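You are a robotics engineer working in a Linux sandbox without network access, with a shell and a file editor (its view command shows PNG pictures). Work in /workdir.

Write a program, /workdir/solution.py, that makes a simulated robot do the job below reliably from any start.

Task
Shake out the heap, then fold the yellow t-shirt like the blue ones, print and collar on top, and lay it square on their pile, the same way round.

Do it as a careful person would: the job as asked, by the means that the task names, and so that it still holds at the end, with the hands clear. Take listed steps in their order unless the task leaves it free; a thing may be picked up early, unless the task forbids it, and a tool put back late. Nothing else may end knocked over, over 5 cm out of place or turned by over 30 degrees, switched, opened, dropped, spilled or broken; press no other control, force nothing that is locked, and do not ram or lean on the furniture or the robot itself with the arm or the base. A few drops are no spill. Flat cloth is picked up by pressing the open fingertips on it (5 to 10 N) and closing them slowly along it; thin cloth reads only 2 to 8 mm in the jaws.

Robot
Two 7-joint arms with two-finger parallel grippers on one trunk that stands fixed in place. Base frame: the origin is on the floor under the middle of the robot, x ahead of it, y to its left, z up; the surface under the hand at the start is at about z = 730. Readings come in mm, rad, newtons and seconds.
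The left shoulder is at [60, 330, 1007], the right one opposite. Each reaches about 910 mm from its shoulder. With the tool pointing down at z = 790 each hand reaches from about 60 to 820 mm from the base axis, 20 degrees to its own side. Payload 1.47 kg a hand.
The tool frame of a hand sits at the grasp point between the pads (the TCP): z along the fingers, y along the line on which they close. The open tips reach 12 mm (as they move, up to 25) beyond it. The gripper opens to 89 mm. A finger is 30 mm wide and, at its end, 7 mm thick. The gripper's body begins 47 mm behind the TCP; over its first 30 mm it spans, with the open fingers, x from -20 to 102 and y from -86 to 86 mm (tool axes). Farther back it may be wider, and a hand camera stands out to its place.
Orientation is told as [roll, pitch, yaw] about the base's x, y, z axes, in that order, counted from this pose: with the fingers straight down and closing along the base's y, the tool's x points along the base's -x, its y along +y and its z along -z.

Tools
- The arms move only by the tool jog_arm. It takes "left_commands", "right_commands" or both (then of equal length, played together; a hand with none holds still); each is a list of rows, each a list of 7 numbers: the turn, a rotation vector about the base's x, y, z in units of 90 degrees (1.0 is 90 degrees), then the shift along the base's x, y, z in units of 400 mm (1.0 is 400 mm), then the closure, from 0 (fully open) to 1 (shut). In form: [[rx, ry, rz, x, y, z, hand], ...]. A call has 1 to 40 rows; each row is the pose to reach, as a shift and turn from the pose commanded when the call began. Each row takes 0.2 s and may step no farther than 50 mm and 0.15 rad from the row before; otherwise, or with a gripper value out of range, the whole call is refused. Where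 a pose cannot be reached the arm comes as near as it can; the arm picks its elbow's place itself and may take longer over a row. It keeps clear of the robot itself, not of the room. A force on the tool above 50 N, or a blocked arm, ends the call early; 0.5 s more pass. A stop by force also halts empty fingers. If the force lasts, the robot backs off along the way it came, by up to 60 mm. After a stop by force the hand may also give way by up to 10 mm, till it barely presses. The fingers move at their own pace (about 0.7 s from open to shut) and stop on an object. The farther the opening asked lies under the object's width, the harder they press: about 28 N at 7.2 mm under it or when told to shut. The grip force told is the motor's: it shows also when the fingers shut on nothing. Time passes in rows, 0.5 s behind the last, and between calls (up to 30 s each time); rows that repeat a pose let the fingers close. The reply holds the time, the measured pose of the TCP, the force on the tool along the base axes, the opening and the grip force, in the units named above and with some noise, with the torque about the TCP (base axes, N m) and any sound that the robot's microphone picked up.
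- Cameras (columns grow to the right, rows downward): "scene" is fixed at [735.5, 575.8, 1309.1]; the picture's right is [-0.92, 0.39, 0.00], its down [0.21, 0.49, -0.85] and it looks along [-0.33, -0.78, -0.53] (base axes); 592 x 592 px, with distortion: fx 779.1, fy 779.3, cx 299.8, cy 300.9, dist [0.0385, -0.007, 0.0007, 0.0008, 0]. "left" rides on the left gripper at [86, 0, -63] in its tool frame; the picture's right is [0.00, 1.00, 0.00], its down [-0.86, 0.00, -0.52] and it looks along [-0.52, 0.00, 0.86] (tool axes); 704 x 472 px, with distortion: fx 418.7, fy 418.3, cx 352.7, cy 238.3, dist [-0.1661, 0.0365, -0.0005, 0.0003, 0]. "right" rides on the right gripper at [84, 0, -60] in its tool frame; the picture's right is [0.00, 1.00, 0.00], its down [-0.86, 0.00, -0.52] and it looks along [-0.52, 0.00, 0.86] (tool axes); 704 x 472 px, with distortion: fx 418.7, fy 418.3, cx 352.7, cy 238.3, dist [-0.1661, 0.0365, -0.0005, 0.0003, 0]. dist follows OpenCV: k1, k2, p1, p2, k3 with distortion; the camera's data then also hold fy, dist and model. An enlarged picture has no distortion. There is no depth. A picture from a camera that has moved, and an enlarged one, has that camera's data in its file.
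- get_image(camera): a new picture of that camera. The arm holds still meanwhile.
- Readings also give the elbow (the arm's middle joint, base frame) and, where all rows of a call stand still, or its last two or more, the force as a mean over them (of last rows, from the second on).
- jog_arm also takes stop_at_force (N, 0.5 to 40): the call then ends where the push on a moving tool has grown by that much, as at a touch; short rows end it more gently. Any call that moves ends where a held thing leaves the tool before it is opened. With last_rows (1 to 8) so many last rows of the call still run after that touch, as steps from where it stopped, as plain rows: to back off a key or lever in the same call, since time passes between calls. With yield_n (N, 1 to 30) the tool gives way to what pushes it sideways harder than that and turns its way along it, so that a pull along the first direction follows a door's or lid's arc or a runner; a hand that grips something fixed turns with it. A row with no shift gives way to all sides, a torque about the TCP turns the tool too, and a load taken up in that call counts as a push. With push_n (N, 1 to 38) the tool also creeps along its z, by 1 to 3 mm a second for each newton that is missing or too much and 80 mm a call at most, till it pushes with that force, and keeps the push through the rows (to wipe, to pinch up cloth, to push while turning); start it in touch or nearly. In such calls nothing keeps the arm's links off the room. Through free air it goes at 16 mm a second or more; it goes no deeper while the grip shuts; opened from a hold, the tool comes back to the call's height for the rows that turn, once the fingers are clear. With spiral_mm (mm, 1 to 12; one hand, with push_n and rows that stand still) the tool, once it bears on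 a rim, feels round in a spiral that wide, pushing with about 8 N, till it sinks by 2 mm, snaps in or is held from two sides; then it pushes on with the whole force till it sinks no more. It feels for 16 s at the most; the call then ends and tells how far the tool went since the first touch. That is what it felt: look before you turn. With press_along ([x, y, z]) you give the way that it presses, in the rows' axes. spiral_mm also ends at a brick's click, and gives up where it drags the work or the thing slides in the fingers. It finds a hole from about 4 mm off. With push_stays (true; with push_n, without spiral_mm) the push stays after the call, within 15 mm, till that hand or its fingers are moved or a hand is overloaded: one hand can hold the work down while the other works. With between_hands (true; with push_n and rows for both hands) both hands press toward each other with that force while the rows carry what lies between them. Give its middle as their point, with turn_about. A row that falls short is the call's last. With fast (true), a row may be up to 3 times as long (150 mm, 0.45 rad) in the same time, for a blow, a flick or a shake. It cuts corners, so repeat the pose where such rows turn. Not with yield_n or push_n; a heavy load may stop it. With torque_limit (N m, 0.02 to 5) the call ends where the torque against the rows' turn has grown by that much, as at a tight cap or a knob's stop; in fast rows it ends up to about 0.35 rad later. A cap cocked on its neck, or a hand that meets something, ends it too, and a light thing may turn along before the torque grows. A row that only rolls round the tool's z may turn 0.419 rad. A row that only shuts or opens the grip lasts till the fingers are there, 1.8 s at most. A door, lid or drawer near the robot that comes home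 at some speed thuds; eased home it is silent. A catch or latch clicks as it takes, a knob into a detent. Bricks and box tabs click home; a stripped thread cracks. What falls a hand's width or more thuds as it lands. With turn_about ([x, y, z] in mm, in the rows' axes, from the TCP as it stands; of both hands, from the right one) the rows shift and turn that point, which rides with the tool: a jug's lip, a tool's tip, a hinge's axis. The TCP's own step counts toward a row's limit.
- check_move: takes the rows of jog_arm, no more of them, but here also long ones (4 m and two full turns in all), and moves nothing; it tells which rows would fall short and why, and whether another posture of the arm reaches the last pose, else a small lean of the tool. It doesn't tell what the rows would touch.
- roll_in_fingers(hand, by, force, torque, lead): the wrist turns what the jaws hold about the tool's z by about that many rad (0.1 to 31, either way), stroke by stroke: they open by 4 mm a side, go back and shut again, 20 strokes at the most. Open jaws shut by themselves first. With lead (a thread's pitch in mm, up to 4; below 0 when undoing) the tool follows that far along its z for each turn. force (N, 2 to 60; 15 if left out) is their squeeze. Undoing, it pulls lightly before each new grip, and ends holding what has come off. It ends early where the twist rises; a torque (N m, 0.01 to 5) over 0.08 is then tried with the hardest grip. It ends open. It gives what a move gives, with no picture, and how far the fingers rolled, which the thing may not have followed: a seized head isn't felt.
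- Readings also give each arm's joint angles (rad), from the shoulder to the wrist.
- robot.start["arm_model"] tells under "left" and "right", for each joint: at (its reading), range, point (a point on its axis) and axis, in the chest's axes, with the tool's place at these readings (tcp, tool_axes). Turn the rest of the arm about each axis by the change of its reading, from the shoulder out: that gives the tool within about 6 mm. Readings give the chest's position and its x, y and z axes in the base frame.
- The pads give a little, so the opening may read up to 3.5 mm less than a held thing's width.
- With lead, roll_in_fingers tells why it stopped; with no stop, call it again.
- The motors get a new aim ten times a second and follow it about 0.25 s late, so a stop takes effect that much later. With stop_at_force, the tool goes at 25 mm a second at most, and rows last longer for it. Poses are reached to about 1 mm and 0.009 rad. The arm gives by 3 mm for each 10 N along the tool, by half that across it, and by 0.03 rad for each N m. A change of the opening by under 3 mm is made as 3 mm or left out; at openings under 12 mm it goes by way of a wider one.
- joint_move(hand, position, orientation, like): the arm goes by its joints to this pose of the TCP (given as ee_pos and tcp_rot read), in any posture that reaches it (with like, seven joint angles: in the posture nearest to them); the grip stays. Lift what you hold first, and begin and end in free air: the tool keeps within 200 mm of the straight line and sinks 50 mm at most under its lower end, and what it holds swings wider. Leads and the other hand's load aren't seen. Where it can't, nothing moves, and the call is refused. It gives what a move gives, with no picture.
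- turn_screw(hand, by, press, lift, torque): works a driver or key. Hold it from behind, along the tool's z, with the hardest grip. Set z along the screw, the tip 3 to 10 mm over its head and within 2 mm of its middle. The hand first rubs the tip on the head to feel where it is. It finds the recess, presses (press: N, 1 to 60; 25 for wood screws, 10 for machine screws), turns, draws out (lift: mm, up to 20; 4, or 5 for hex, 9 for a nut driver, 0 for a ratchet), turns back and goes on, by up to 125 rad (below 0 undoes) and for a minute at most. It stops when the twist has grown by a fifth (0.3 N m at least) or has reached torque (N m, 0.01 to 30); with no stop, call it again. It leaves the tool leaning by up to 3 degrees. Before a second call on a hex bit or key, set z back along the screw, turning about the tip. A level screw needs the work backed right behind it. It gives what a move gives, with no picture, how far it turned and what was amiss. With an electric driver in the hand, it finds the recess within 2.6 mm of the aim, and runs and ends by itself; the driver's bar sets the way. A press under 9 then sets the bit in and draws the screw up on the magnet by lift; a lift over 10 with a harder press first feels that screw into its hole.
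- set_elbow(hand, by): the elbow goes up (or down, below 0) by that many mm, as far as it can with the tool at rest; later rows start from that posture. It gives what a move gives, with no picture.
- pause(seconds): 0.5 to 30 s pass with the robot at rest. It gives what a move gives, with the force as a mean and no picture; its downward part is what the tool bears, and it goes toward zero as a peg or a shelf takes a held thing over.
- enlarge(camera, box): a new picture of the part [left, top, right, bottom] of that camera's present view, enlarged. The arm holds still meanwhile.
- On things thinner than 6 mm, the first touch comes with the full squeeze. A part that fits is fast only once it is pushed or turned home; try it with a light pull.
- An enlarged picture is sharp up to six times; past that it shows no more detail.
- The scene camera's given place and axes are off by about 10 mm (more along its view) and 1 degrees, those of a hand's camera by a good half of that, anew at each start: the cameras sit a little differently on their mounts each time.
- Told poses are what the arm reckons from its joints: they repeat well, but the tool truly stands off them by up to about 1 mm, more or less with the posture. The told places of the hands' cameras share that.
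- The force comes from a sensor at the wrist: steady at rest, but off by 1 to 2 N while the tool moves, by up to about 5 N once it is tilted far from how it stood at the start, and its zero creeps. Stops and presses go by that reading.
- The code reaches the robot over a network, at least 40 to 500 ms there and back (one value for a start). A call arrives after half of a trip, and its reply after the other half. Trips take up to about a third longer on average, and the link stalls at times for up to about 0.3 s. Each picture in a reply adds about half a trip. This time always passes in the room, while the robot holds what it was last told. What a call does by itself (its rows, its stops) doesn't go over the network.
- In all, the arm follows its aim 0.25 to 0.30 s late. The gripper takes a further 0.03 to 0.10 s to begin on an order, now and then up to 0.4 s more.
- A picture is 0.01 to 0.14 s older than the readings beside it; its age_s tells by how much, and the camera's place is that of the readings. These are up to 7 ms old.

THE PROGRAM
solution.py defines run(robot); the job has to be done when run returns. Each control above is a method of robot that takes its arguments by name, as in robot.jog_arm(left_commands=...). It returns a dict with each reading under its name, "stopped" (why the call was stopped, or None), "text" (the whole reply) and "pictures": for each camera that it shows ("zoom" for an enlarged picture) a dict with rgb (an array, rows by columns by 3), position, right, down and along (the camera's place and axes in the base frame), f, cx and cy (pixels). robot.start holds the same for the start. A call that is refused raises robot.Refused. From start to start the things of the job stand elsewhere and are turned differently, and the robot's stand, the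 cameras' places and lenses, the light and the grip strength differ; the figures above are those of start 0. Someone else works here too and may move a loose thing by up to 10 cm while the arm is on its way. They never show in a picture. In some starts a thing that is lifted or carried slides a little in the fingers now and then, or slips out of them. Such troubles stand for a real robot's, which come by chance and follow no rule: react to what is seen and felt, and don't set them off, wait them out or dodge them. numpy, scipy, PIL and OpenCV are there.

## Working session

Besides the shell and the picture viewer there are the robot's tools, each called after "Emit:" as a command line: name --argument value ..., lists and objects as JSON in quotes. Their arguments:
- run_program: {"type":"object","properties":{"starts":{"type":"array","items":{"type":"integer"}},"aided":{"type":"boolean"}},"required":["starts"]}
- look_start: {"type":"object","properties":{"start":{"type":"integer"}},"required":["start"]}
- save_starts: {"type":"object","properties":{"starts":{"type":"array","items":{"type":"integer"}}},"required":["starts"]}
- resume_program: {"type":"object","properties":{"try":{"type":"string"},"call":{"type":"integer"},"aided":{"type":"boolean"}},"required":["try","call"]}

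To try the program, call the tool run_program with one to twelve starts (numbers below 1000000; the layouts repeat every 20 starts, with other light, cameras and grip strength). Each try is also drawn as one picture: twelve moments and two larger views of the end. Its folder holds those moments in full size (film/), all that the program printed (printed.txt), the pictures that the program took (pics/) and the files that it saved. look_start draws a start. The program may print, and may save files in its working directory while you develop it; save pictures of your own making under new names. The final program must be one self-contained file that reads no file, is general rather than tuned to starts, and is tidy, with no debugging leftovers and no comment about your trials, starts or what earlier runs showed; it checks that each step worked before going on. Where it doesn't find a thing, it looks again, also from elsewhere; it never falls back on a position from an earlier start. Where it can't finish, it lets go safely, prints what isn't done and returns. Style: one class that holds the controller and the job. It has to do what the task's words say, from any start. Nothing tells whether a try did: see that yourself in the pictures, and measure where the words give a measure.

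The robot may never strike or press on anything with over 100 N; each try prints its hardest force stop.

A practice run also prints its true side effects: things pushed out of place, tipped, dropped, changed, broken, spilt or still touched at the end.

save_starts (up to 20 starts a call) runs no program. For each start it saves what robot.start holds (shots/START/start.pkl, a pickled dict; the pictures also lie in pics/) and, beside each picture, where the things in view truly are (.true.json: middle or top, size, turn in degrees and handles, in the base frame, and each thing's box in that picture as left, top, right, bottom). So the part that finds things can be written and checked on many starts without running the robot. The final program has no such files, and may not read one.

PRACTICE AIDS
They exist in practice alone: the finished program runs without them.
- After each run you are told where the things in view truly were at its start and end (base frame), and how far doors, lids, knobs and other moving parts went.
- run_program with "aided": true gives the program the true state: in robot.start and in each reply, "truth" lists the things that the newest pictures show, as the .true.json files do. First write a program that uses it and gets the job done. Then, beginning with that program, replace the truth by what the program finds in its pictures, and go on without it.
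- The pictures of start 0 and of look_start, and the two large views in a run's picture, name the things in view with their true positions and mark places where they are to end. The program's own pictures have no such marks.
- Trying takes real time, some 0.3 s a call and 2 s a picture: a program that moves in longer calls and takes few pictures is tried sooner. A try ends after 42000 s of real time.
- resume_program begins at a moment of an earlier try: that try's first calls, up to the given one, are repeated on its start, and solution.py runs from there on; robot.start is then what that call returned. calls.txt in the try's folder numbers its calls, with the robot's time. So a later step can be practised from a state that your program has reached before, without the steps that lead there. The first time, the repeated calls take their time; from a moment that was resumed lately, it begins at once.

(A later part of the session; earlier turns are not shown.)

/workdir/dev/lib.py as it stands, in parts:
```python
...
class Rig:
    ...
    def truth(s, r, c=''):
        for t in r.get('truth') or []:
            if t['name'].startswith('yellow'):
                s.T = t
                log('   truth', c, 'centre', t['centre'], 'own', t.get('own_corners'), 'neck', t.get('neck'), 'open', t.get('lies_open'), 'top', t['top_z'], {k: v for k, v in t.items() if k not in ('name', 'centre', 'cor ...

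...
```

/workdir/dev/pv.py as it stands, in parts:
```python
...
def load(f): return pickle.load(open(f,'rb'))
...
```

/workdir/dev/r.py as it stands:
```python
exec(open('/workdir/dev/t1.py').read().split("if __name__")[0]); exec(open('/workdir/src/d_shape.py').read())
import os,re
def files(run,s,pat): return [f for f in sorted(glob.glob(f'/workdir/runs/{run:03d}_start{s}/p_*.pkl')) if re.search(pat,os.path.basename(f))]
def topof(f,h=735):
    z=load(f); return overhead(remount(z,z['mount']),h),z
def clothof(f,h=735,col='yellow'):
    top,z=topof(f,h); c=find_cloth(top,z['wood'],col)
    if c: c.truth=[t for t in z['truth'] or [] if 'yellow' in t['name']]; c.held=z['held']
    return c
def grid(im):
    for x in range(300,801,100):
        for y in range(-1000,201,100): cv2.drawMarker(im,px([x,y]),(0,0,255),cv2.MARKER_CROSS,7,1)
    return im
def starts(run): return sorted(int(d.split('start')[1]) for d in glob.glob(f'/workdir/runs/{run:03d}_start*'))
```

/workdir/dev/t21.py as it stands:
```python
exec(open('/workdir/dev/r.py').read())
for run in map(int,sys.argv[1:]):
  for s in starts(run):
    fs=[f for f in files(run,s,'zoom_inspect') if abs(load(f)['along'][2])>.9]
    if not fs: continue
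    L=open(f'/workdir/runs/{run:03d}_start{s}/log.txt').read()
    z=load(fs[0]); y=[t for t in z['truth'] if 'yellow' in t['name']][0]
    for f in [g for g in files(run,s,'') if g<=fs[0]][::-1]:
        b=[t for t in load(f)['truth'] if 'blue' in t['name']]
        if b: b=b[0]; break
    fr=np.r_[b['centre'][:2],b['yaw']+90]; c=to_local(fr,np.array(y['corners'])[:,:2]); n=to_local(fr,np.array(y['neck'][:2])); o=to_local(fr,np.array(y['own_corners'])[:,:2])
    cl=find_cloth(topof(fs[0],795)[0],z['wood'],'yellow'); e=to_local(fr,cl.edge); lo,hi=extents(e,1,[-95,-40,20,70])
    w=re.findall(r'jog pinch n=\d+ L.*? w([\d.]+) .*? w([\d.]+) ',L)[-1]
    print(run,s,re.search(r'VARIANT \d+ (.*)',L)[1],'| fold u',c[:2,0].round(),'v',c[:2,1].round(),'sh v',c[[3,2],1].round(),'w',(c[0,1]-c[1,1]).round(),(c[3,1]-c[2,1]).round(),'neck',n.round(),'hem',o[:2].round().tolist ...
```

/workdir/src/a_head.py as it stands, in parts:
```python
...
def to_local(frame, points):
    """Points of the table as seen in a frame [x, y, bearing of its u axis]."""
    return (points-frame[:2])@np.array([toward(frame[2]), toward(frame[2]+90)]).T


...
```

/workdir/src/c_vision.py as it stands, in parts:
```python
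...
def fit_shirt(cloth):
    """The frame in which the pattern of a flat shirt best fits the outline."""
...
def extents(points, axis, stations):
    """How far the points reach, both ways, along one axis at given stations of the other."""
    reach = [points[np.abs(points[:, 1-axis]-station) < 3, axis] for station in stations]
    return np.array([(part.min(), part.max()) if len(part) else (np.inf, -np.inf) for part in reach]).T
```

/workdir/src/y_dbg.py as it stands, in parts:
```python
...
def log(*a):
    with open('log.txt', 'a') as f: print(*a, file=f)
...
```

View /workdir/v/a.png

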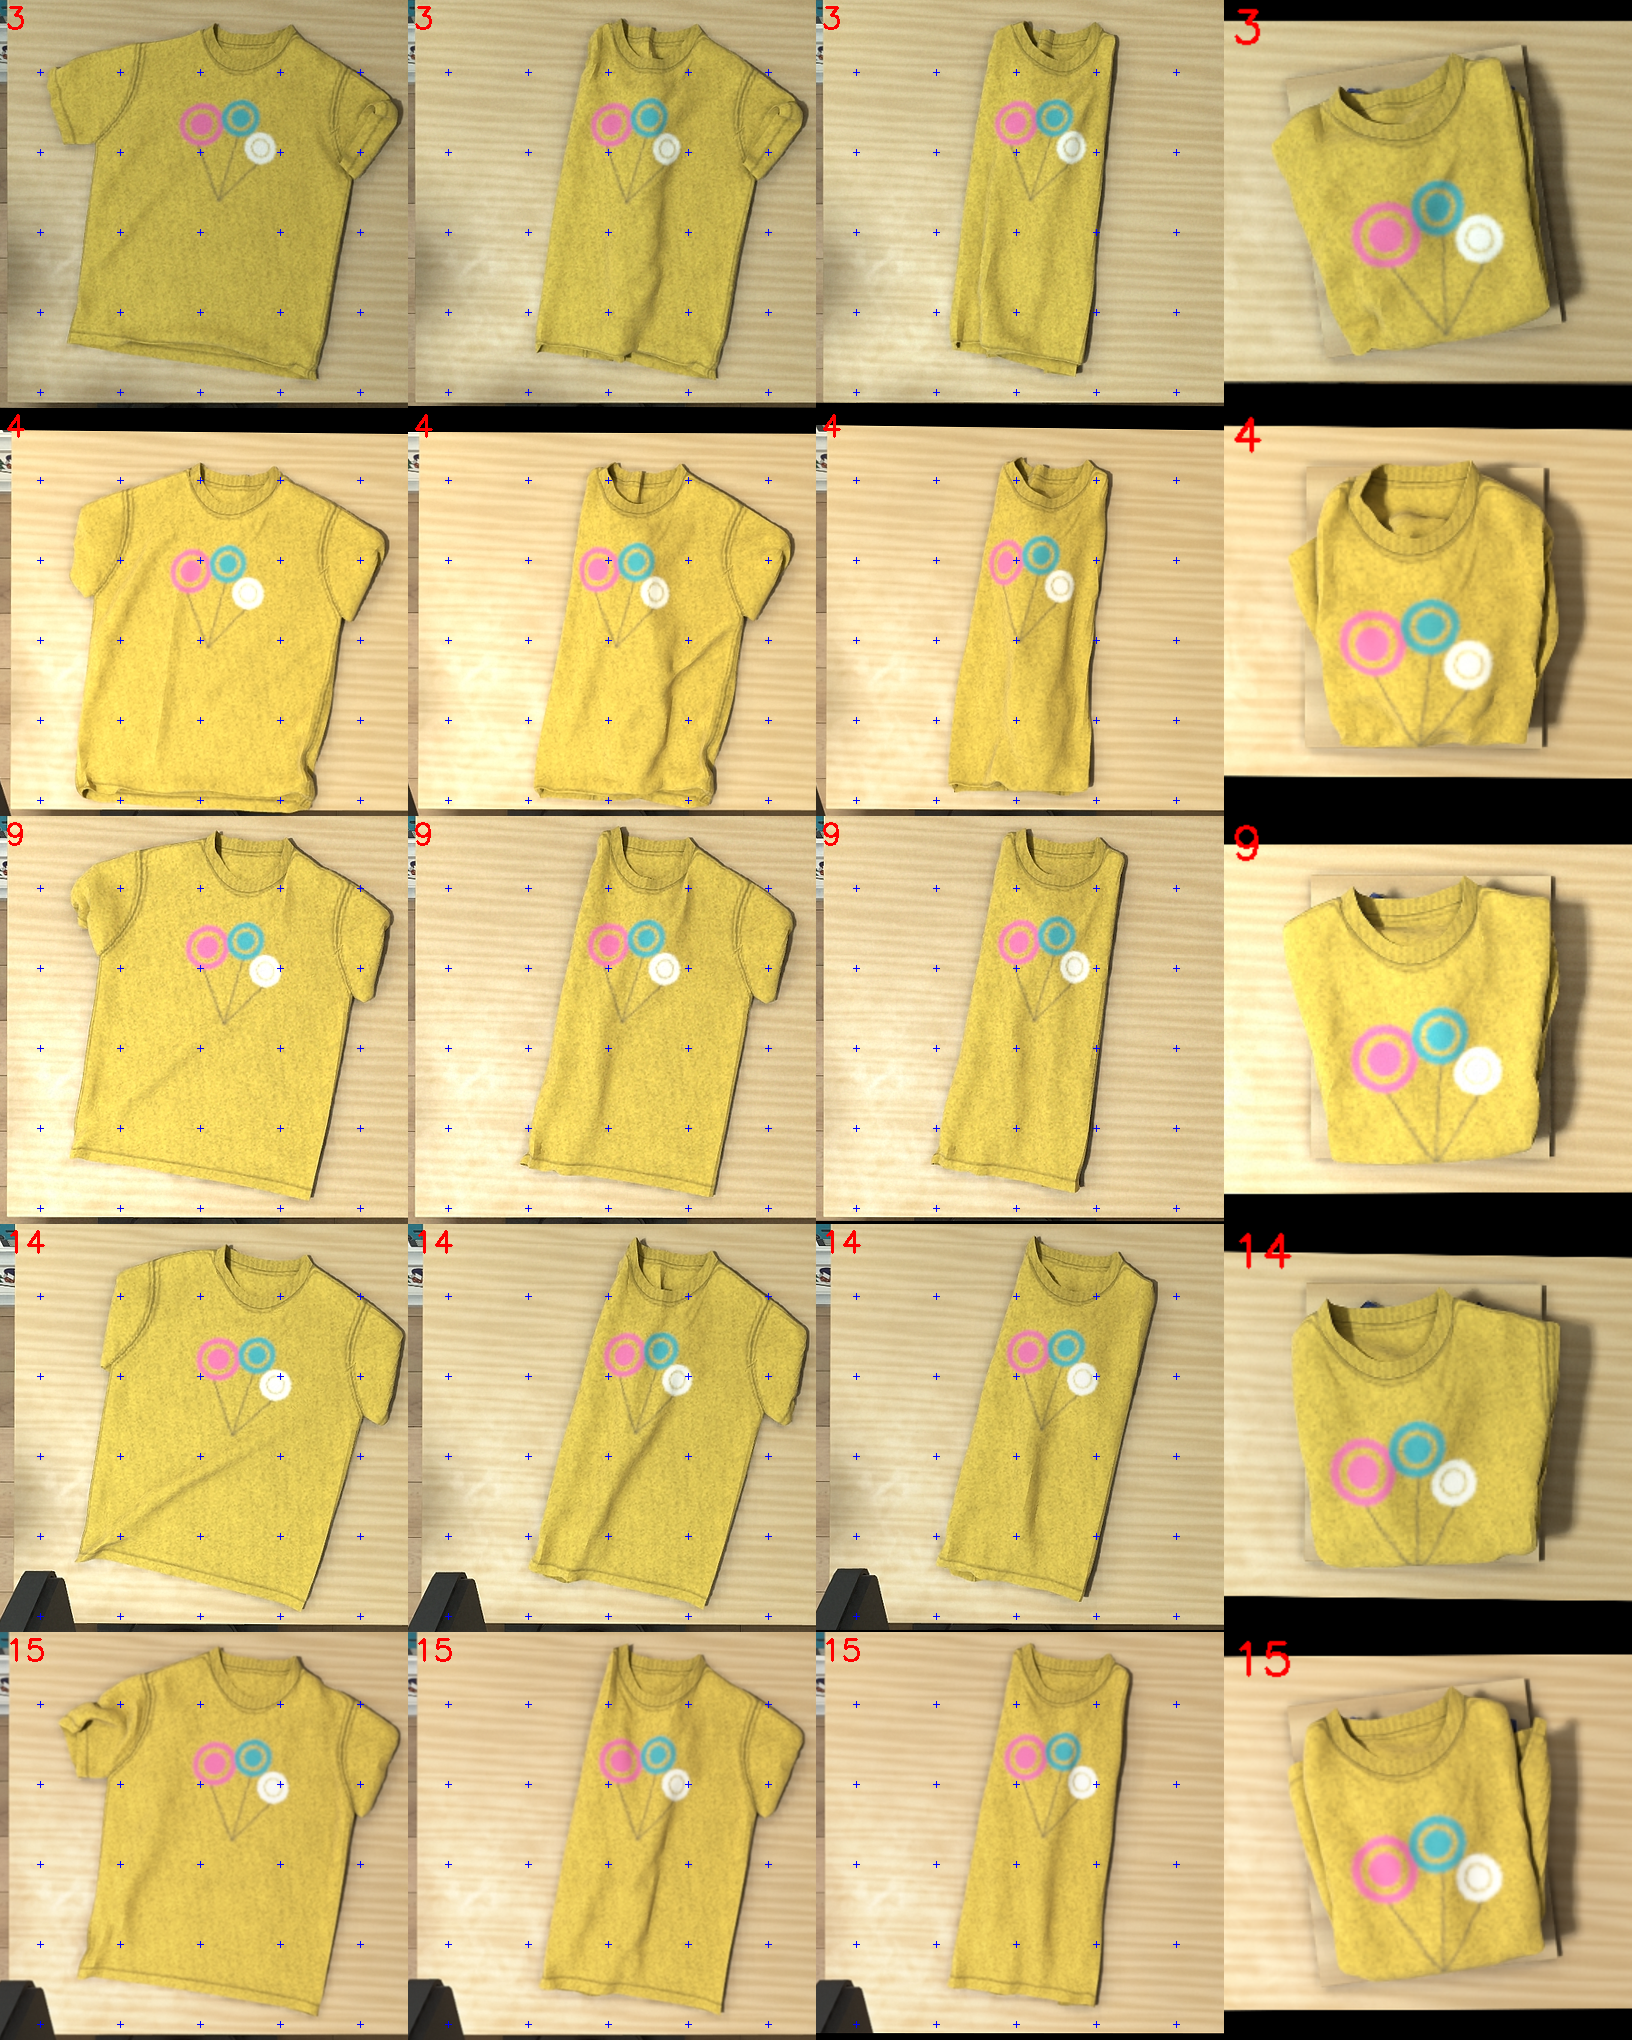

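```bash
cd /workdir/dev; cat t15.py; for r in 013 014 015; do for d in ../runs/${r}_start*; do echo -n "$d: "; ls $d | grep -c 'zoom_lay_on_pile'; done; done; python3 t21.py 15 2>&1 | cut -c1-260
```

```text
exec(open('/workdir/dev/r.py').read())
run=int(sys.argv[1]); ims=[]
for s in map(int,sys.argv[2:]):
    fs=[f for f in files(run,s,'zoom_(lay_on_pile|inspect)') if abs(load(f)['along'][2])<.9]
    row=[cv2.putText(cv2.resize(np.ascontiguousarray(load(f)['rgb']),(400,400),interpolation=cv2.INTER_AREA),f'{s} '+os.path.basename(f)[11:-4],(4,18),0,.6,(255,0,0),2) for f in fs][:4]
    ims+=row+[np.zeros((400,400,3),np.uint8)]*(4-len(row))
sheet(ims,4,'a',1)
../runs/013_start0: 0
../runs/013_start1: 0
../runs/013_start17: 0
../runs/013_start2: 0
../runs/013_start22: 0
../runs/013_start23: 3
../runs/013_start29: 3
../runs/013_start3: 3
../runs/013_start37: 0
../runs/013_start5: 3
../runs/013_start8: 3
../runs/013_start9: 0
../runs/014_start1: 3
../runs/014_start23: 3
../runs/014_start27: 0
../runs/014_start29: 3
../runs/014_start3: 3
../runs/014_start37: 0
../runs/014_start43: 3
../runs/014_start49: 3
../runs/014_start5: 3
../runs/014_start7: 3
../runs/014_start8: 3
../runs/014_start9: 3
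../runs/015_start0: 3
../runs/015_start1: 0
../runs/015_start12: 0
../runs/015_start13: 3
../runs/015_start16: 3
../runs/015_start23: 0
../runs/015_start27: 3
../runs/015_start3: 3
../runs/015_start4: 0
../runs/015_start5: 3
../runs/015_start6: 3
../runs/015_start7: 0
15 0 ((60, 258), (150, 145, 10), 10, 52) | fold u [-111. -112.] v [ 90. -92.] sh v [ 105. -101.] w 182.0 205.0 neck [99. -2.] hem [[80.0, 56.0], [41.0, -87.0]] top 38.0 pic -119.0 107.0 [ 90.  90.  98. 101.] [ -97. -111. -111. -105.] ('6.4', '6.7')
15 3 ((60, 258), (150, 145, 10), 4, 52) | fold u [-111. -113.] v [ 90. -90.] sh v [115. -99.] w 179.0 214.0 neck [ 79. -21.] hem [[52.0, 49.0], [53.0, -77.0]] top 41.0 pic -123.0 94.0 [ 91.  97. 106. 110.] [ -93.  -97. -104. -106.] ('5.1', '7.0')
15 5 ((75, 262), (135, 135, 10), 4, 58) | fold u [-110. -116.] v [101. -90.] sh v [ 108. -115.] w 192.0 223.0 neck [86. -6.] hem [[78.0, 76.0], [78.0, -37.0]] top 34.0 pic -124.0 99.0 [ 99.  97. 104. 105.] [ -94. -101. -107. -115.] ('6.5', '6.8')
15 6 ((45, 255), (150, 140, 10), -4, 58) | fold u [-112. -106.] v [ 96. -92.] sh v [102. -97.] w 188.0 199.0 neck [91.  7.] hem [[61.0, 96.0], [76.0, -32.0]] top 35.0 pic -124.0 111.0 [ 92.  94. 104. 102.] [-93. -92. -94. -98.] ('6.7', '6.7')
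15 13 ((45, 255), (150, 135, 10), 4, 52) | fold u [-121. -122.] v [ 93. -86.] sh v [115. -99.] w 179.0 213.0 neck [86. -3.] hem [[67.0, 84.0], [66.0, -42.0]] top 37.0 pic -126.0 103.0 [ 95. 101. 113. 110.] [ -94.  -98. -103. -106.] ('6.8', '6.4')
15 16 ((60, 258), (140, 140, 10), 10, 52) | fold u [-114. -114.] v [ 84. -89.] sh v [104. -90.] w 173.0 194.0 neck [93. 18.] hem [[78.0, 52.0], [65.0, -64.0]] top 39.0 pic -118.0 108.0 [ 85.  91.  99. 104.] [-93. -93. -95. -94.] ('6.8', '7.5')
15 27 ((-90, 300), (150, 150, 10), -4, 52) | fold u [-109. -114.] v [ 86. -80.] sh v [ 100. -101.] w 166.0 200.0 neck [96.  5.] hem [[76.0, 61.0], [66.0, -83.0]] top 36.0 pic -122.0 108.0 [84. 86. 96. 99.] [ -85.  -96. -110. -104.] ('5.9', '6.6')
```

```bash
cd /workdir/dev; python3 t15.py 15 0 3 5 13
```

```text
(no output)
```

View /workdir/v/a.png

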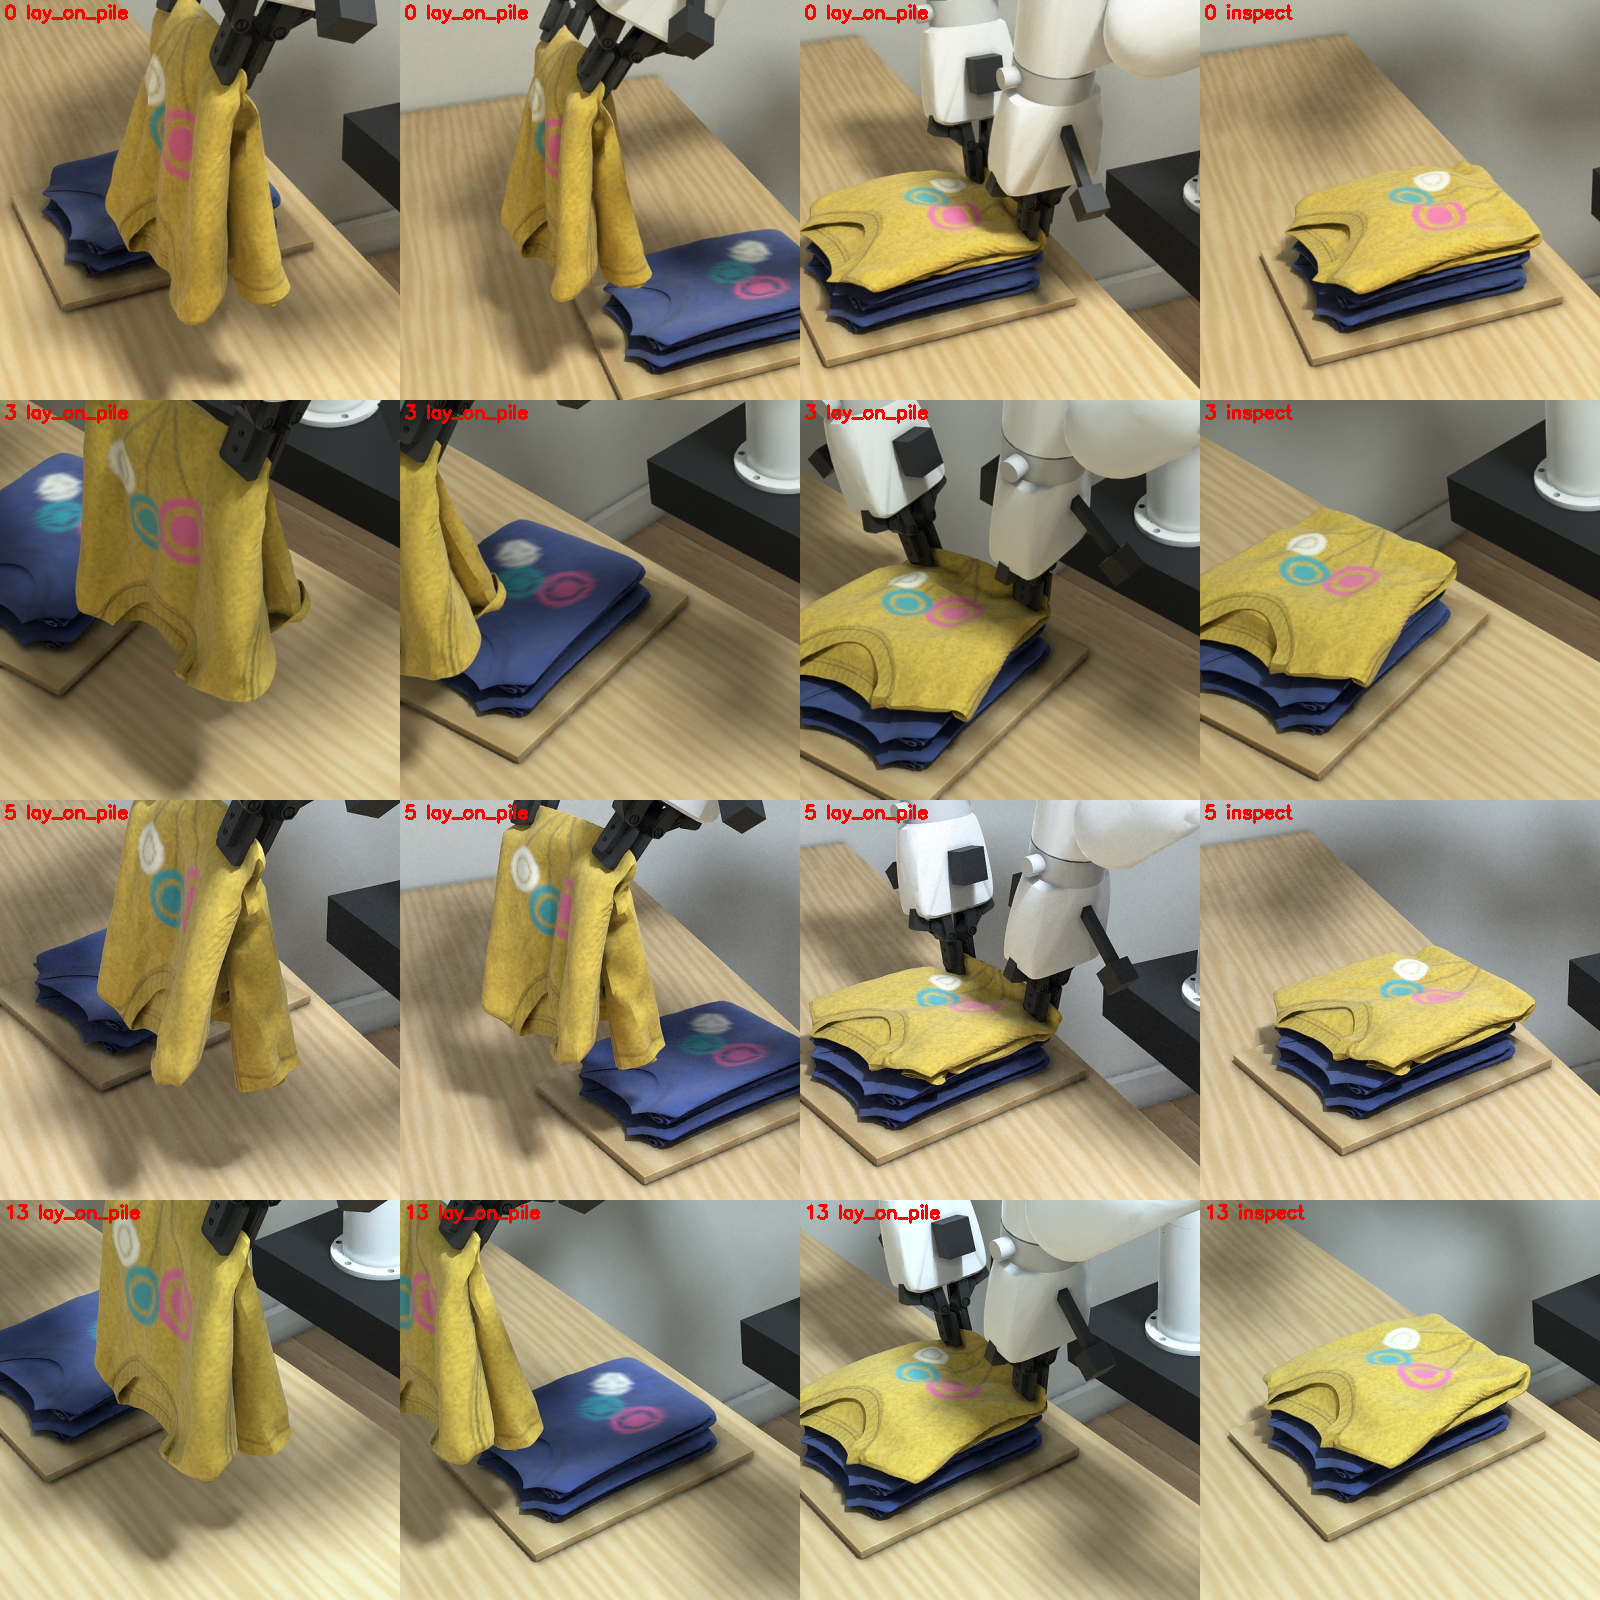

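```bash
cd /workdir/dev; cat > t22.py <<'EOF'
exec(open('/workdir/dev/r.py').read())
for run in map(int,sys.argv[1:]):
  for s in starts(run):
    fs=[f for f in files(run,s,'zoom_inspect') if abs(load(f)['along'][2])>.9]
    if not fs: continue
    L=open(f'/workdir/runs/{run:03d}_start{s}/log.txt').read()
    z=load(fs[0]); y=[t for t in z['truth'] if 'yellow' in t['name']][0]
    for f in [g for g in files(run,s,'') if g<=fs[0]][::-1]:
        b=[t for t in load(f)['truth'] if 'blue' in t['name']]
        if b: b=b[0]; break
    fr=np.r_[b['centre'][:2],b['yaw']+90]; c=to_local(fr,np.array(y['corners'])[:,:2]); n=to_local(fr,np.array(y['neck'][:2])); o=to_local(fr,np.array(y['own_corners'])[:,:2])
    ss=[f for f in files(run,s,'zoom_fold_sides') if f<fs[0] and abs(load(f)['along'][2])>.9][-2:]
    f0=[f for f in files(run,s,'zoom_lay_flat') if f<ss[0]][-1]; c0=clothof(f0); f=fit_shirt(c0); own0=to_local(f,np.array(c0.truth[0]['own_corners'])[:,:2])
    c2=clothof(ss[-1],738); lo,hi=extents(to_local(f,c2.edge),1,[60,220,380]); n2=to_local(f,np.array(c2.truth[0]['neck'][:2])); own2=to_local(f,np.array(c2.truth[0]['own_corners'])[:,:2])
    w=re.findall(r'jog pinch n=\d+ L.*? w([\d.]+) .*? w([\d.]+) ',L)[0 if 0 else -1]
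    wl=re.findall(r'jog lay_on_pile n=\d+ L.*? w([\d.]+) .*? w([\d.]+) ',L)[-2]
    l0,r0=n2[1]-lo[0],hi[0]-n2[1]; l1,r1=c[3,1]-n[1],n[1]-c[2,1]
    print(f'{run} {s:2d} strip L{l0:4.0f} R{r0:4.0f} mid {hi[1]-lo[1]:4.0f} hem {hi[2]-lo[2]:4.0f} | flare L{l1-l0:4.0f} R{r1-r0:4.0f} | grip',w,wl,'| flat sleeves',own0[[3,2],1].round(),'strip sleeves',own2[[3,2],1].round(),'hem corners',own2[:2,1].round(),'->',o[:2,1].round(),'sleeves after',o[[3,2]].round().tolist(),'top',c2.truth[0]['top_z']-730)
EOF
python3 t22.py 13 14 15 16 2>&1 | cut -c1-260
```

```text
14  1 strip L 102 R  80 mid  163 hem  207 | flare L  13 R  14 | grip ('6.0', '4.4') ('5.2', '4.4') | flat sleeves [-159.  174.] strip sleeves [-14.  45.] hem corners [-99.  74.] -> [125. -72.] sleeves after [[40.0, 33.0], [49.0, 8.0]] top 32.0
14  3 strip L  93 R  75 mid  145 hem  188 | flare L  22 R   6 | grip ('3.2', '4.8') ('3.2', '4.5') | flat sleeves [-231.  238.] strip sleeves [-55.  75.] hem corners [-96.  81.] -> [ 99. -69.] sleeves after [[86.0, 50.0], [62.0, -10.0]] top 39.0
14  5 strip L  83 R  78 mid  157 hem  140 | flare L   7 R   7 | grip ('7.6', '6.1') ('7.2', '6.1') | flat sleeves [-137.  236.] strip sleeves [-44.  69.] hem corners [-38.  14.] -> [ 69. -71.] sleeves after [[41.0, 25.0], [37.0, -39.0]] top 36.0
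14  7 strip L  75 R 101 mid  175 hem  207 | flare L   8 R  16 | grip ('6.4', '3.6') ('5.2', '3.6') | flat sleeves [-221.  140.] strip sleeves [-64.  53.] hem corners [-109.   95.] -> [ 93. -69.] sleeves after [[43.0, 15.0], [49.0, -12.0]] top 32.0
14  8 strip L  96 R  78 mid  176 hem  168 | flare L  10 R  38 | grip ('6.0', '6.0') ('5.5', '5.3') | flat sleeves [-212.  237.] strip sleeves [22.  1.] hem corners [-40.  46.] -> [ 79. -93.] sleeves after [[43.0, 15.0], [58.0, 17.0]] top 30.0
14  9 strip L  96 R  89 mid  182 hem  196 | flare L  -1 R  33 | grip ('5.2', '5.9') ('4.8', '4.8') | flat sleeves [-136.  184.] strip sleeves [-0. 19.] hem corners [-31.  70.] -> [ 70. -78.] sleeves after [[55.0, 37.0], [63.0, -13.0]] top 31.0
14 23 strip L  96 R  75 mid  164 hem  150 | flare L  82 R  32 | grip ('2.5', '3.7') ('2.5', '3.1') | flat sleeves [-232.  158.] strip sleeves [-10.  35.] hem corners [-40.  26.] -> [ 96. -97.] sleeves after [[109.0, 90.0], [68.0, -42.0]] top 32.0
14 29 strip L  84 R  85 mid  160 hem  158 | flare L   2 R  97 | grip ('4.4', '2.0') ('4.0', '2.0') | flat sleeves [-174.  155.] strip sleeves [-4. 84.] hem corners [ 4. 46.] -> [ 43. -95.] sleeves after [[60.0, 19.0], [61.0, -131.0]] top 31.0
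14 43 strip L  76 R 107 mid  181 hem  170 | flare L  -1 R  26 | grip ('8.1', '6.0') ('7.6', '5.5') | flat sleeves [-145.  175.] strip sleeves [ -2. -26.] hem corners [-3. 30.] -> [ 17. -69.] sleeves after [[40.0, -30.0], [72.0, -14.0]] top 30.0
14 49 strip L  85 R  87 mid  166 hem  152 | flare L   5 R  13 | grip ('6.0', '5.2') ('5.6', '4.8') | flat sleeves [-173.  114.] strip sleeves [-23.  32.] hem corners [-27.  10.] -> [ 33. -87.] sleeves after [[37.0, 24.0], [36.0, -1.0]] top 35.0
15  0 strip L  90 R  82 mid  179 hem  182 | flare L  16 R  17 | grip ('6.4', '6.7') ('5.1', '6.4') | flat sleeves [-156.  235.] strip sleeves [ 28. -24.] hem corners [-33.  82.] -> [ 56. -87.] sleeves after [[31.0, -3.0], [36.0, 21.0]] top 35.0
15  3 strip L  95 R  78 mid  178 hem  174 | flare L  41 R   1 | grip ('5.1', '7.0') ('5.1', '6.7') | flat sleeves [-208.  235.] strip sleeves [ 4. -5.] hem corners [-50.  90.] -> [ 49. -77.] sleeves after [[47.0, 38.0], [44.0, 14.0]] top 40.0
15  5 strip L  86 R  91 mid  185 hem  185 | flare L  29 R  18 | grip ('6.5', '6.8') ('6.5', '6.8') | flat sleeves [-137.  234.] strip sleeves [24.  4.] hem corners [-76.  50.] -> [ 76. -37.] sleeves after [[19.0, 18.0], [39.0, 9.0]] top 27.0
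15  6 strip L  90 R  89 mid  180 hem  215 | flare L   5 R  15 | grip ('6.7', '6.7') ('6.7', '6.4') | flat sleeves [-210.  235.] strip sleeves [ 14. -32.] hem corners [-137.   55.] -> [ 96. -32.] sleeves after [[24.0, -2.0], [34.0, 32.0]] top 27.0
15 13 strip L  94 R  81 mid  180 hem  186 | flare L  24 R  15 | grip ('6.8', '6.4') ('6.4', '5.9') | flat sleeves [-222.  149.] strip sleeves [32. 23.] hem corners [-66.  55.] -> [ 84. -42.] sleeves after [[35.0, 14.0], [34.0, -15.0]] top 30.0
15 16 strip L  67 R 101 mid  169 hem  186 | flare L  20 R   7 | grip ('6.8', '7.5') ('6.8', '7.5') | flat sleeves [-153.  145.] strip sleeves [-8. 24.] hem corners [-40.  63.] -> [ 52. -64.] sleeves after [[24.0, -8.0], [31.0, -25.0]] top 35.0
15 27 strip L  76 R  86 mid  162 hem  189 | flare L  19 R  20 | grip ('5.9', '6.6') ('5.9', '6.6') | flat sleeves [-229.  149.] strip sleeves [ 54. -19.] hem corners [-83.  65.] -> [ 61. -83.] sleeves after [[37.0, -23.0], [45.0, 34.0]] top 30.0
16  1 strip L  72 R  76 mid  162 hem  185 | flare L  23 R  21 | grip ('6.4', '7.2') ('6.0', '6.8') | flat sleeves [-180.  164.] strip sleeves [ 54. -28.] hem corners [-66.  56.] -> [ 50. -44.] sleeves after [[53.0, -28.0], [52.0, 50.0]] top 27.0
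16  2 strip L  74 R  82 mid  168 hem  180 | flare L  13 R  15 | grip ('6.5', '6.8') ('6.0', '6.5') | flat sleeves [-160.  243.] strip sleeves [ 10. -29.] hem corners [-23.  50.] -> [ 57. -45.] sleeves after [[44.0, -19.0], [48.0, 37.0]] top 32.0
16  3 strip L  77 R  79 mid  167 hem  172 | flare L  36 R   5 | grip ('4.8', '7.7') ('3.8', '7.0') | flat sleeves [-226.  184.] strip sleeves [17.  2.] hem corners [-17.  54.] -> [ 50. -74.] sleeves after [[58.0, 15.0], [36.0, 47.0]] top 34.0
16  4 strip L  58 R  80 mid  155 hem  176 | flare L  16 R  13 | grip ('4.0', '5.3') ('3.6', '5.3') | flat sleeves [-155.  177.] strip sleeves [28. -2.] hem corners [-17.  49.] -> [ 44. -81.] sleeves after [[41.0, 71.0], [51.0, -5.0]] top 43.0
16  7 strip L  71 R  88 mid  171 hem  182 | flare L  17 R  20 | grip ('8.4', '7.1') ('8.0', '6.9') | flat sleeves [-198.  236.] strip sleeves [-18. -15.] hem corners [-37.  43.] -> [ 49. -60.] sleeves after [[14.0, 8.0], [49.0, 8.0]] top 29.0
16  9 strip L  70 R  86 mid  165 hem  183 | flare L  32 R  29 | grip ('8.1', '7.8') ('7.0', '6.7') | flat sleeves [-199.  158.] strip sleeves [-17.  15.] hem corners [-50.  43.] -> [ 90. -86.] sleeves after [[47.0, 7.0], [52.0, -10.0]] top 34.0
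16 11 strip L  68 R  80 mid  166 hem  187 | flare L  16 R   7 | grip ('6.4', '6.4') ('6.1', '6.1') | flat sleeves [-217.  237.] strip sleeves [-13.  -6.] hem corners [-44.  39.] -> [ 47. -72.] sleeves after [[29.0, 5.0], [28.0, -4.0]] top 29.0
16 14 strip L  55 R 118 mid  182 hem  188 | flare L  23 R  29 | grip ('5.6', '7.6') ('5.2', '6.8') | flat sleeves [-135.  140.] strip sleeves [ 22. -25.] hem corners [-39.  70.] -> [  82. -113.] sleeves after [[24.0, 1.0], [63.0, -13.0]] top 28.0
16 15 strip L  65 R  85 mid  167 hem  182 | flare L   6 R  42 | grip ('6.8', '7.2') ('6.5', '7.2') | flat sleeves [-213.  147.] strip sleeves [ 43. -18.] hem corners [-28.  46.] -> [  71. -102.] sleeves after [[25.0, -16.0], [22.0, 32.0]] top 29.0
16 18 strip L  66 R 109 mid  177 hem  186 | flare L  20 R   8 | grip ('7.6', '6.0') ('6.8', '5.6') | flat sleeves [-222.  210.] strip sleeves [ 48. -26.] hem corners [-51.  71.] -> [ 75. -76.] sleeves after [[38.0, -11.0], [65.0, -12.0]] top 29.0
16 19 strip L  74 R  67 mid  162 hem  179 | flare L  38 R  42 | grip ('4.7', '4.4') ('4.7', '4.4') | flat sleeves [-220.  232.] strip sleeves [-33.  13.] hem corners [-23.  43.] -> [ 74. -46.] sleeves after [[30.0, 20.0], [55.0, 17.0]] top 39.0
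```

```bash
cd /workdir/runs; ls | cut -d_ -f1 | uniq -c | tr '\n' ' '; echo; ls | grep -v '_start[0-9]*$'; for s in 1 2 3 4 7 9 11 14 15 18 19; do echo "== $s $(tail -1 016_start$s/printed.txt | cut -c1-150) $(grep -A1 GRIP 016_start$s/log.txt | tail -1 | cut -c1-30) end $(grep real 016_start$s/log.txt | tail -1 | cut -c1-25)"; done; ls 016_start2 | head -20; grep -n -A16 GRIP 016_start2/log.txt | cut -c1-250
```

```text
      1 002       4 003      12 004      12 005       6 006      12 007      12 008      10 009       3 010      12 011      12 013      12 014      12 015      12 016 
== 1 ['shaken', 'laid', 'laid', 'smoothed', 'drawn back', 'laid'] [249.9 real 5129] jog pinch n= end [314.4 real 5891] jog ret
== 2 ['shaken', 'shaken', 'shaken', 'shaken', 'shaken', 'laid', 'smoothed'] [299.1 real 5986] jog pinch n= end [351.3 real 6729] jog ret
== 3 ['shaken', 'laid', 'smoothed'] [180.1 real 3571] jog pinch n= end [235.3 real 4907] jog ret
== 4 ['shaken', 'laid', 'turned', 'laid', 'smoothed'] [243.4 real 4675] jog pinch n= end [302.0 real 5544] jog ret
== 7 ['shaken', 'laid', 'laid', 'smoothed', 'drawn back', 'laid'] [258.4 real 5177] jog pinch n= end [315.1 real 5941] jog ret
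== 9 ['shaken', 'turned', 'laid'] [217.0 real 4147] jog pinch n= end [285.4 real 5366] jog ret
== 11 ['shaken', 'laid', 'smoothed'] [166.4 real 3970] jog pinch n= end [215.9 real 5079] jog ret
== 14 ['shaken', 'turned', 'laid', 'smoothed', 'drawn back', 'laid'] [264.9 real 5378] jog pinch n= end [320.0 real 6179] jog ret
== 15 ['shaken', 'turned', 'laid'] [181.6 real 4126] jog pinch n= end [240.6 real 5279] jog ret
== 18 ['shaken', 'laid', 'smoothed', 'drawn back'] [193.4 real 3779] jog pinch n= end [245.6 real 4920] jog ret
== 19 ['shaken', 'laid', 'smoothed', 'drawn back', 'smoothed'] [223.2 real 3935] jog pinch n= end [292.2 real 5239] jog ret
calls.txt
film
film.png
log.txt
p_000_right_get_ready.pkl
p_001_right_get_ready.pkl
p_002_right_get_ready.pkl
p_003_right_get_ready.pkl
p_004_right_find_pile.pkl
p_005_zoom_find_pile.pkl
p_006_right_find_pile.pkl
p_007_zoom_find_pile.pkl
p_008_right_measure_pile.pkl
p_009_zoom_measure_pile.pkl
p_010_right_find_pile.pkl
p_011_zoom_find_pile.pkl
p_012_right_find_pile.pkl
p_013_zoom_find_pile.pkl
p_014_right_lay_flat.pkl
p_015_zoom_lay_flat.pkl
126:GRIP [ 515.3 -100.6   -0.3] 168.80837461652493
127-[299.1 real 5986] jog pinch n=8 L [515.3 -36.4 801.6] w51.6 F[0.3, 0.6, 0.3] q[ 0.2  0.6  0.5  1.9 -0.2  0.6  2.3] R [ 514.4 -165.4  801.5] w52.0 F[0.6, 0.1, 0.1] q[-0.1  0.3  0.3  2.2  0.2  0.6  1.7]
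128-[307.1 real 6197] jog pinch n=7 L [515.7 -35.2 764.1] w6.5 F[0.5, 0.4, 0.4] q[ 0.2  0.7  0.5  1.9 -0.2  0.5  2.3] R [ 515.5 -164.8  764.8] w6.8 F[0.6, -0.3, 0.7] q[-0.   0.4  0.3  2.2  0.2  0.5  1.7]
129-[309.5 real 6253] jog lay_on_pile n=8 L [ 506.7  -34.9 1048.2] w6.0 F[0.2, -0.4, -1.0] q[ 0.1  0.   0.6  1.9 -0.1  0.8  2.3] R [ 506.6 -166.6 1048.4] w6.5 F[0.2, -0.2, -0.4] q[-0.  -0.3  0.3  2.2  0.3  0.8  1.7]
130-[311.9 real 6308] jog lay_on_pile n=8 L [ 551.  -254.3 1044.7] w6.0 F[-0.6, -1.1, -1.6] q[ 0.7  0.7  0.4  1.  -0.8  1.   2.9] R [ 558.8 -386.6 1044.3] w6.5 F[0.3, 0.1, -0.4] q[-0.1 -0.3 -0.1  2.3  0.6  0.6  0.9]
131-[315.2 real 6397] jog lay_on_pile n=13 L [ 350.5 -266.7  820.7] w5.5 F[1.6, 0.9, 3.3] q[ 0.7  0.7  0.5  1.6 -0.4  0.7  2.9] R [ 357.5 -399.1  819.7] w6.8 F[1.3, -0.1, 2.1] q[-0.2 -0.2 -0.1  2.7  0.3  0.7  1. ]
132-[316.5 real 6431] jog let_go n=3 L [ 347.  -265.5  894.7] w29.5 F[-0.2, 0.6, -0.6] q[ 0.7  0.6  0.5  1.5 -0.3  0.9  2.9] R [ 356.  -398.8  895.6] w29.5 F[0.2, -0.2, -0.1] q[-0.3 -0.4 -0.1  2.7  0.2  1.   1.1]
133-[318.6 real 6437] jog pat_down n=3 L [ 362.1 -271.6  854.3] w44.9 F[0.0, 0.1, -0.6] q[ 0.9  0.6  0.3  1.6 -0.5  0.7  3.1] R [ 369.9 -392.3  853.9] w44.4 F[0.3, -0.2, -0.2] q[-0.2 -0.4 -0.2  2.8  0.4  0.6  0.9]
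134-[321.1 real 6484] jog pat_down n=3 L [ 361.2 -271.9  820.3] w44.9 F[-0.3, 0.1, 0.9] q[ 0.9  0.7  0.2  1.6 -0.4  0.6  3.1] R [ 369.9 -393.5  819.4] w44.9 F[-0.5, -0.1, 2.5] q[-0.1 -0.3 -0.2  2.9  0.5  0.5  0.8] stopped in row 3 (right hand): the f
135-[322.3 real 6508] jog pat_down n=2 L [ 361.3 -270.9  889.8] w44.9 F[-0.3, 0.1, -0.3] q[ 1.   0.6  0.2  1.6 -0.3  0.8  3. ] R [ 368.9 -392.9  889. ] w44.9 F[0.1, 0.0, 0.0] q[-0.2 -0.5 -0.1  2.8  0.3  0.8  1. ]
136-[324.0 real 6520] jog pat_down n=4 L [ 482.5 -263.8  852.8] w44.9 F[-0.4, 0.3, -1.3] q[ 0.8  0.8  0.2  1.3 -0.3  0.8  2.8] R [ 489.6 -385.1  852.6] w44.9 F[0.3, -0.2, -0.2] q[-0.1 -0.  -0.1  2.5  0.5  0.6  0.9]
137-[326.4 real 6591] jog pat_down n=3 L [ 481.6 -265.   822.8] w44.9 F[0.1, 0.4, 1.6] q[ 0.9  0.9  0.2  1.3 -0.3  0.7  2.8] R [ 489.7 -385.3  820.8] w44.9 F[0.1, -0.3, 2.6] q[-0.1  0.1 -0.1  2.5  0.6  0.5  0.8] stopped in row 3 (right hand): the for
138-[327.5 real 6618] jog pat_down n=2 L [ 480.8 -264.   890.5] w44.9 F[-0.4, -0.2, -0.7] q[ 0.9  0.8  0.2  1.2 -0.3  0.9  2.7] R [ 488.5 -385.4  889.7] w44.4 F[0.2, 0.0, -0.4] q[-0.1 -0.1 -0.1  2.4  0.4  0.7  1. ]
139-[331.3 real 6627] jog retire n=11 L [ 400.9  379.9 1073.6] w88.8 F[-0.6, 0.5, 0.1] q[ 0.1 -0.5 -0.2  2.2 -0.1  1.4  1.2] R [ 383.9 -327.5 1203.6] w88.8 F[0.5, -0.2, -0.2] q[ 0.1 -0.9 -0.1  2.3 -0.1  1.2  0.1]
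140-   pic 46 zoom inspect call 146 open 0.29
141-PLACED {'frame': [447.61, -327.27, 2.24], 'size': [228.86, 188.09], 'fill': 0.99, 'sticking_out': 10.5, 'emblem': [-22.33, 38.1], 'neat': 1.0, 'square': 1.0} 874 1217
142-   pic 47 zoom inspect call 147 open 0.29
```

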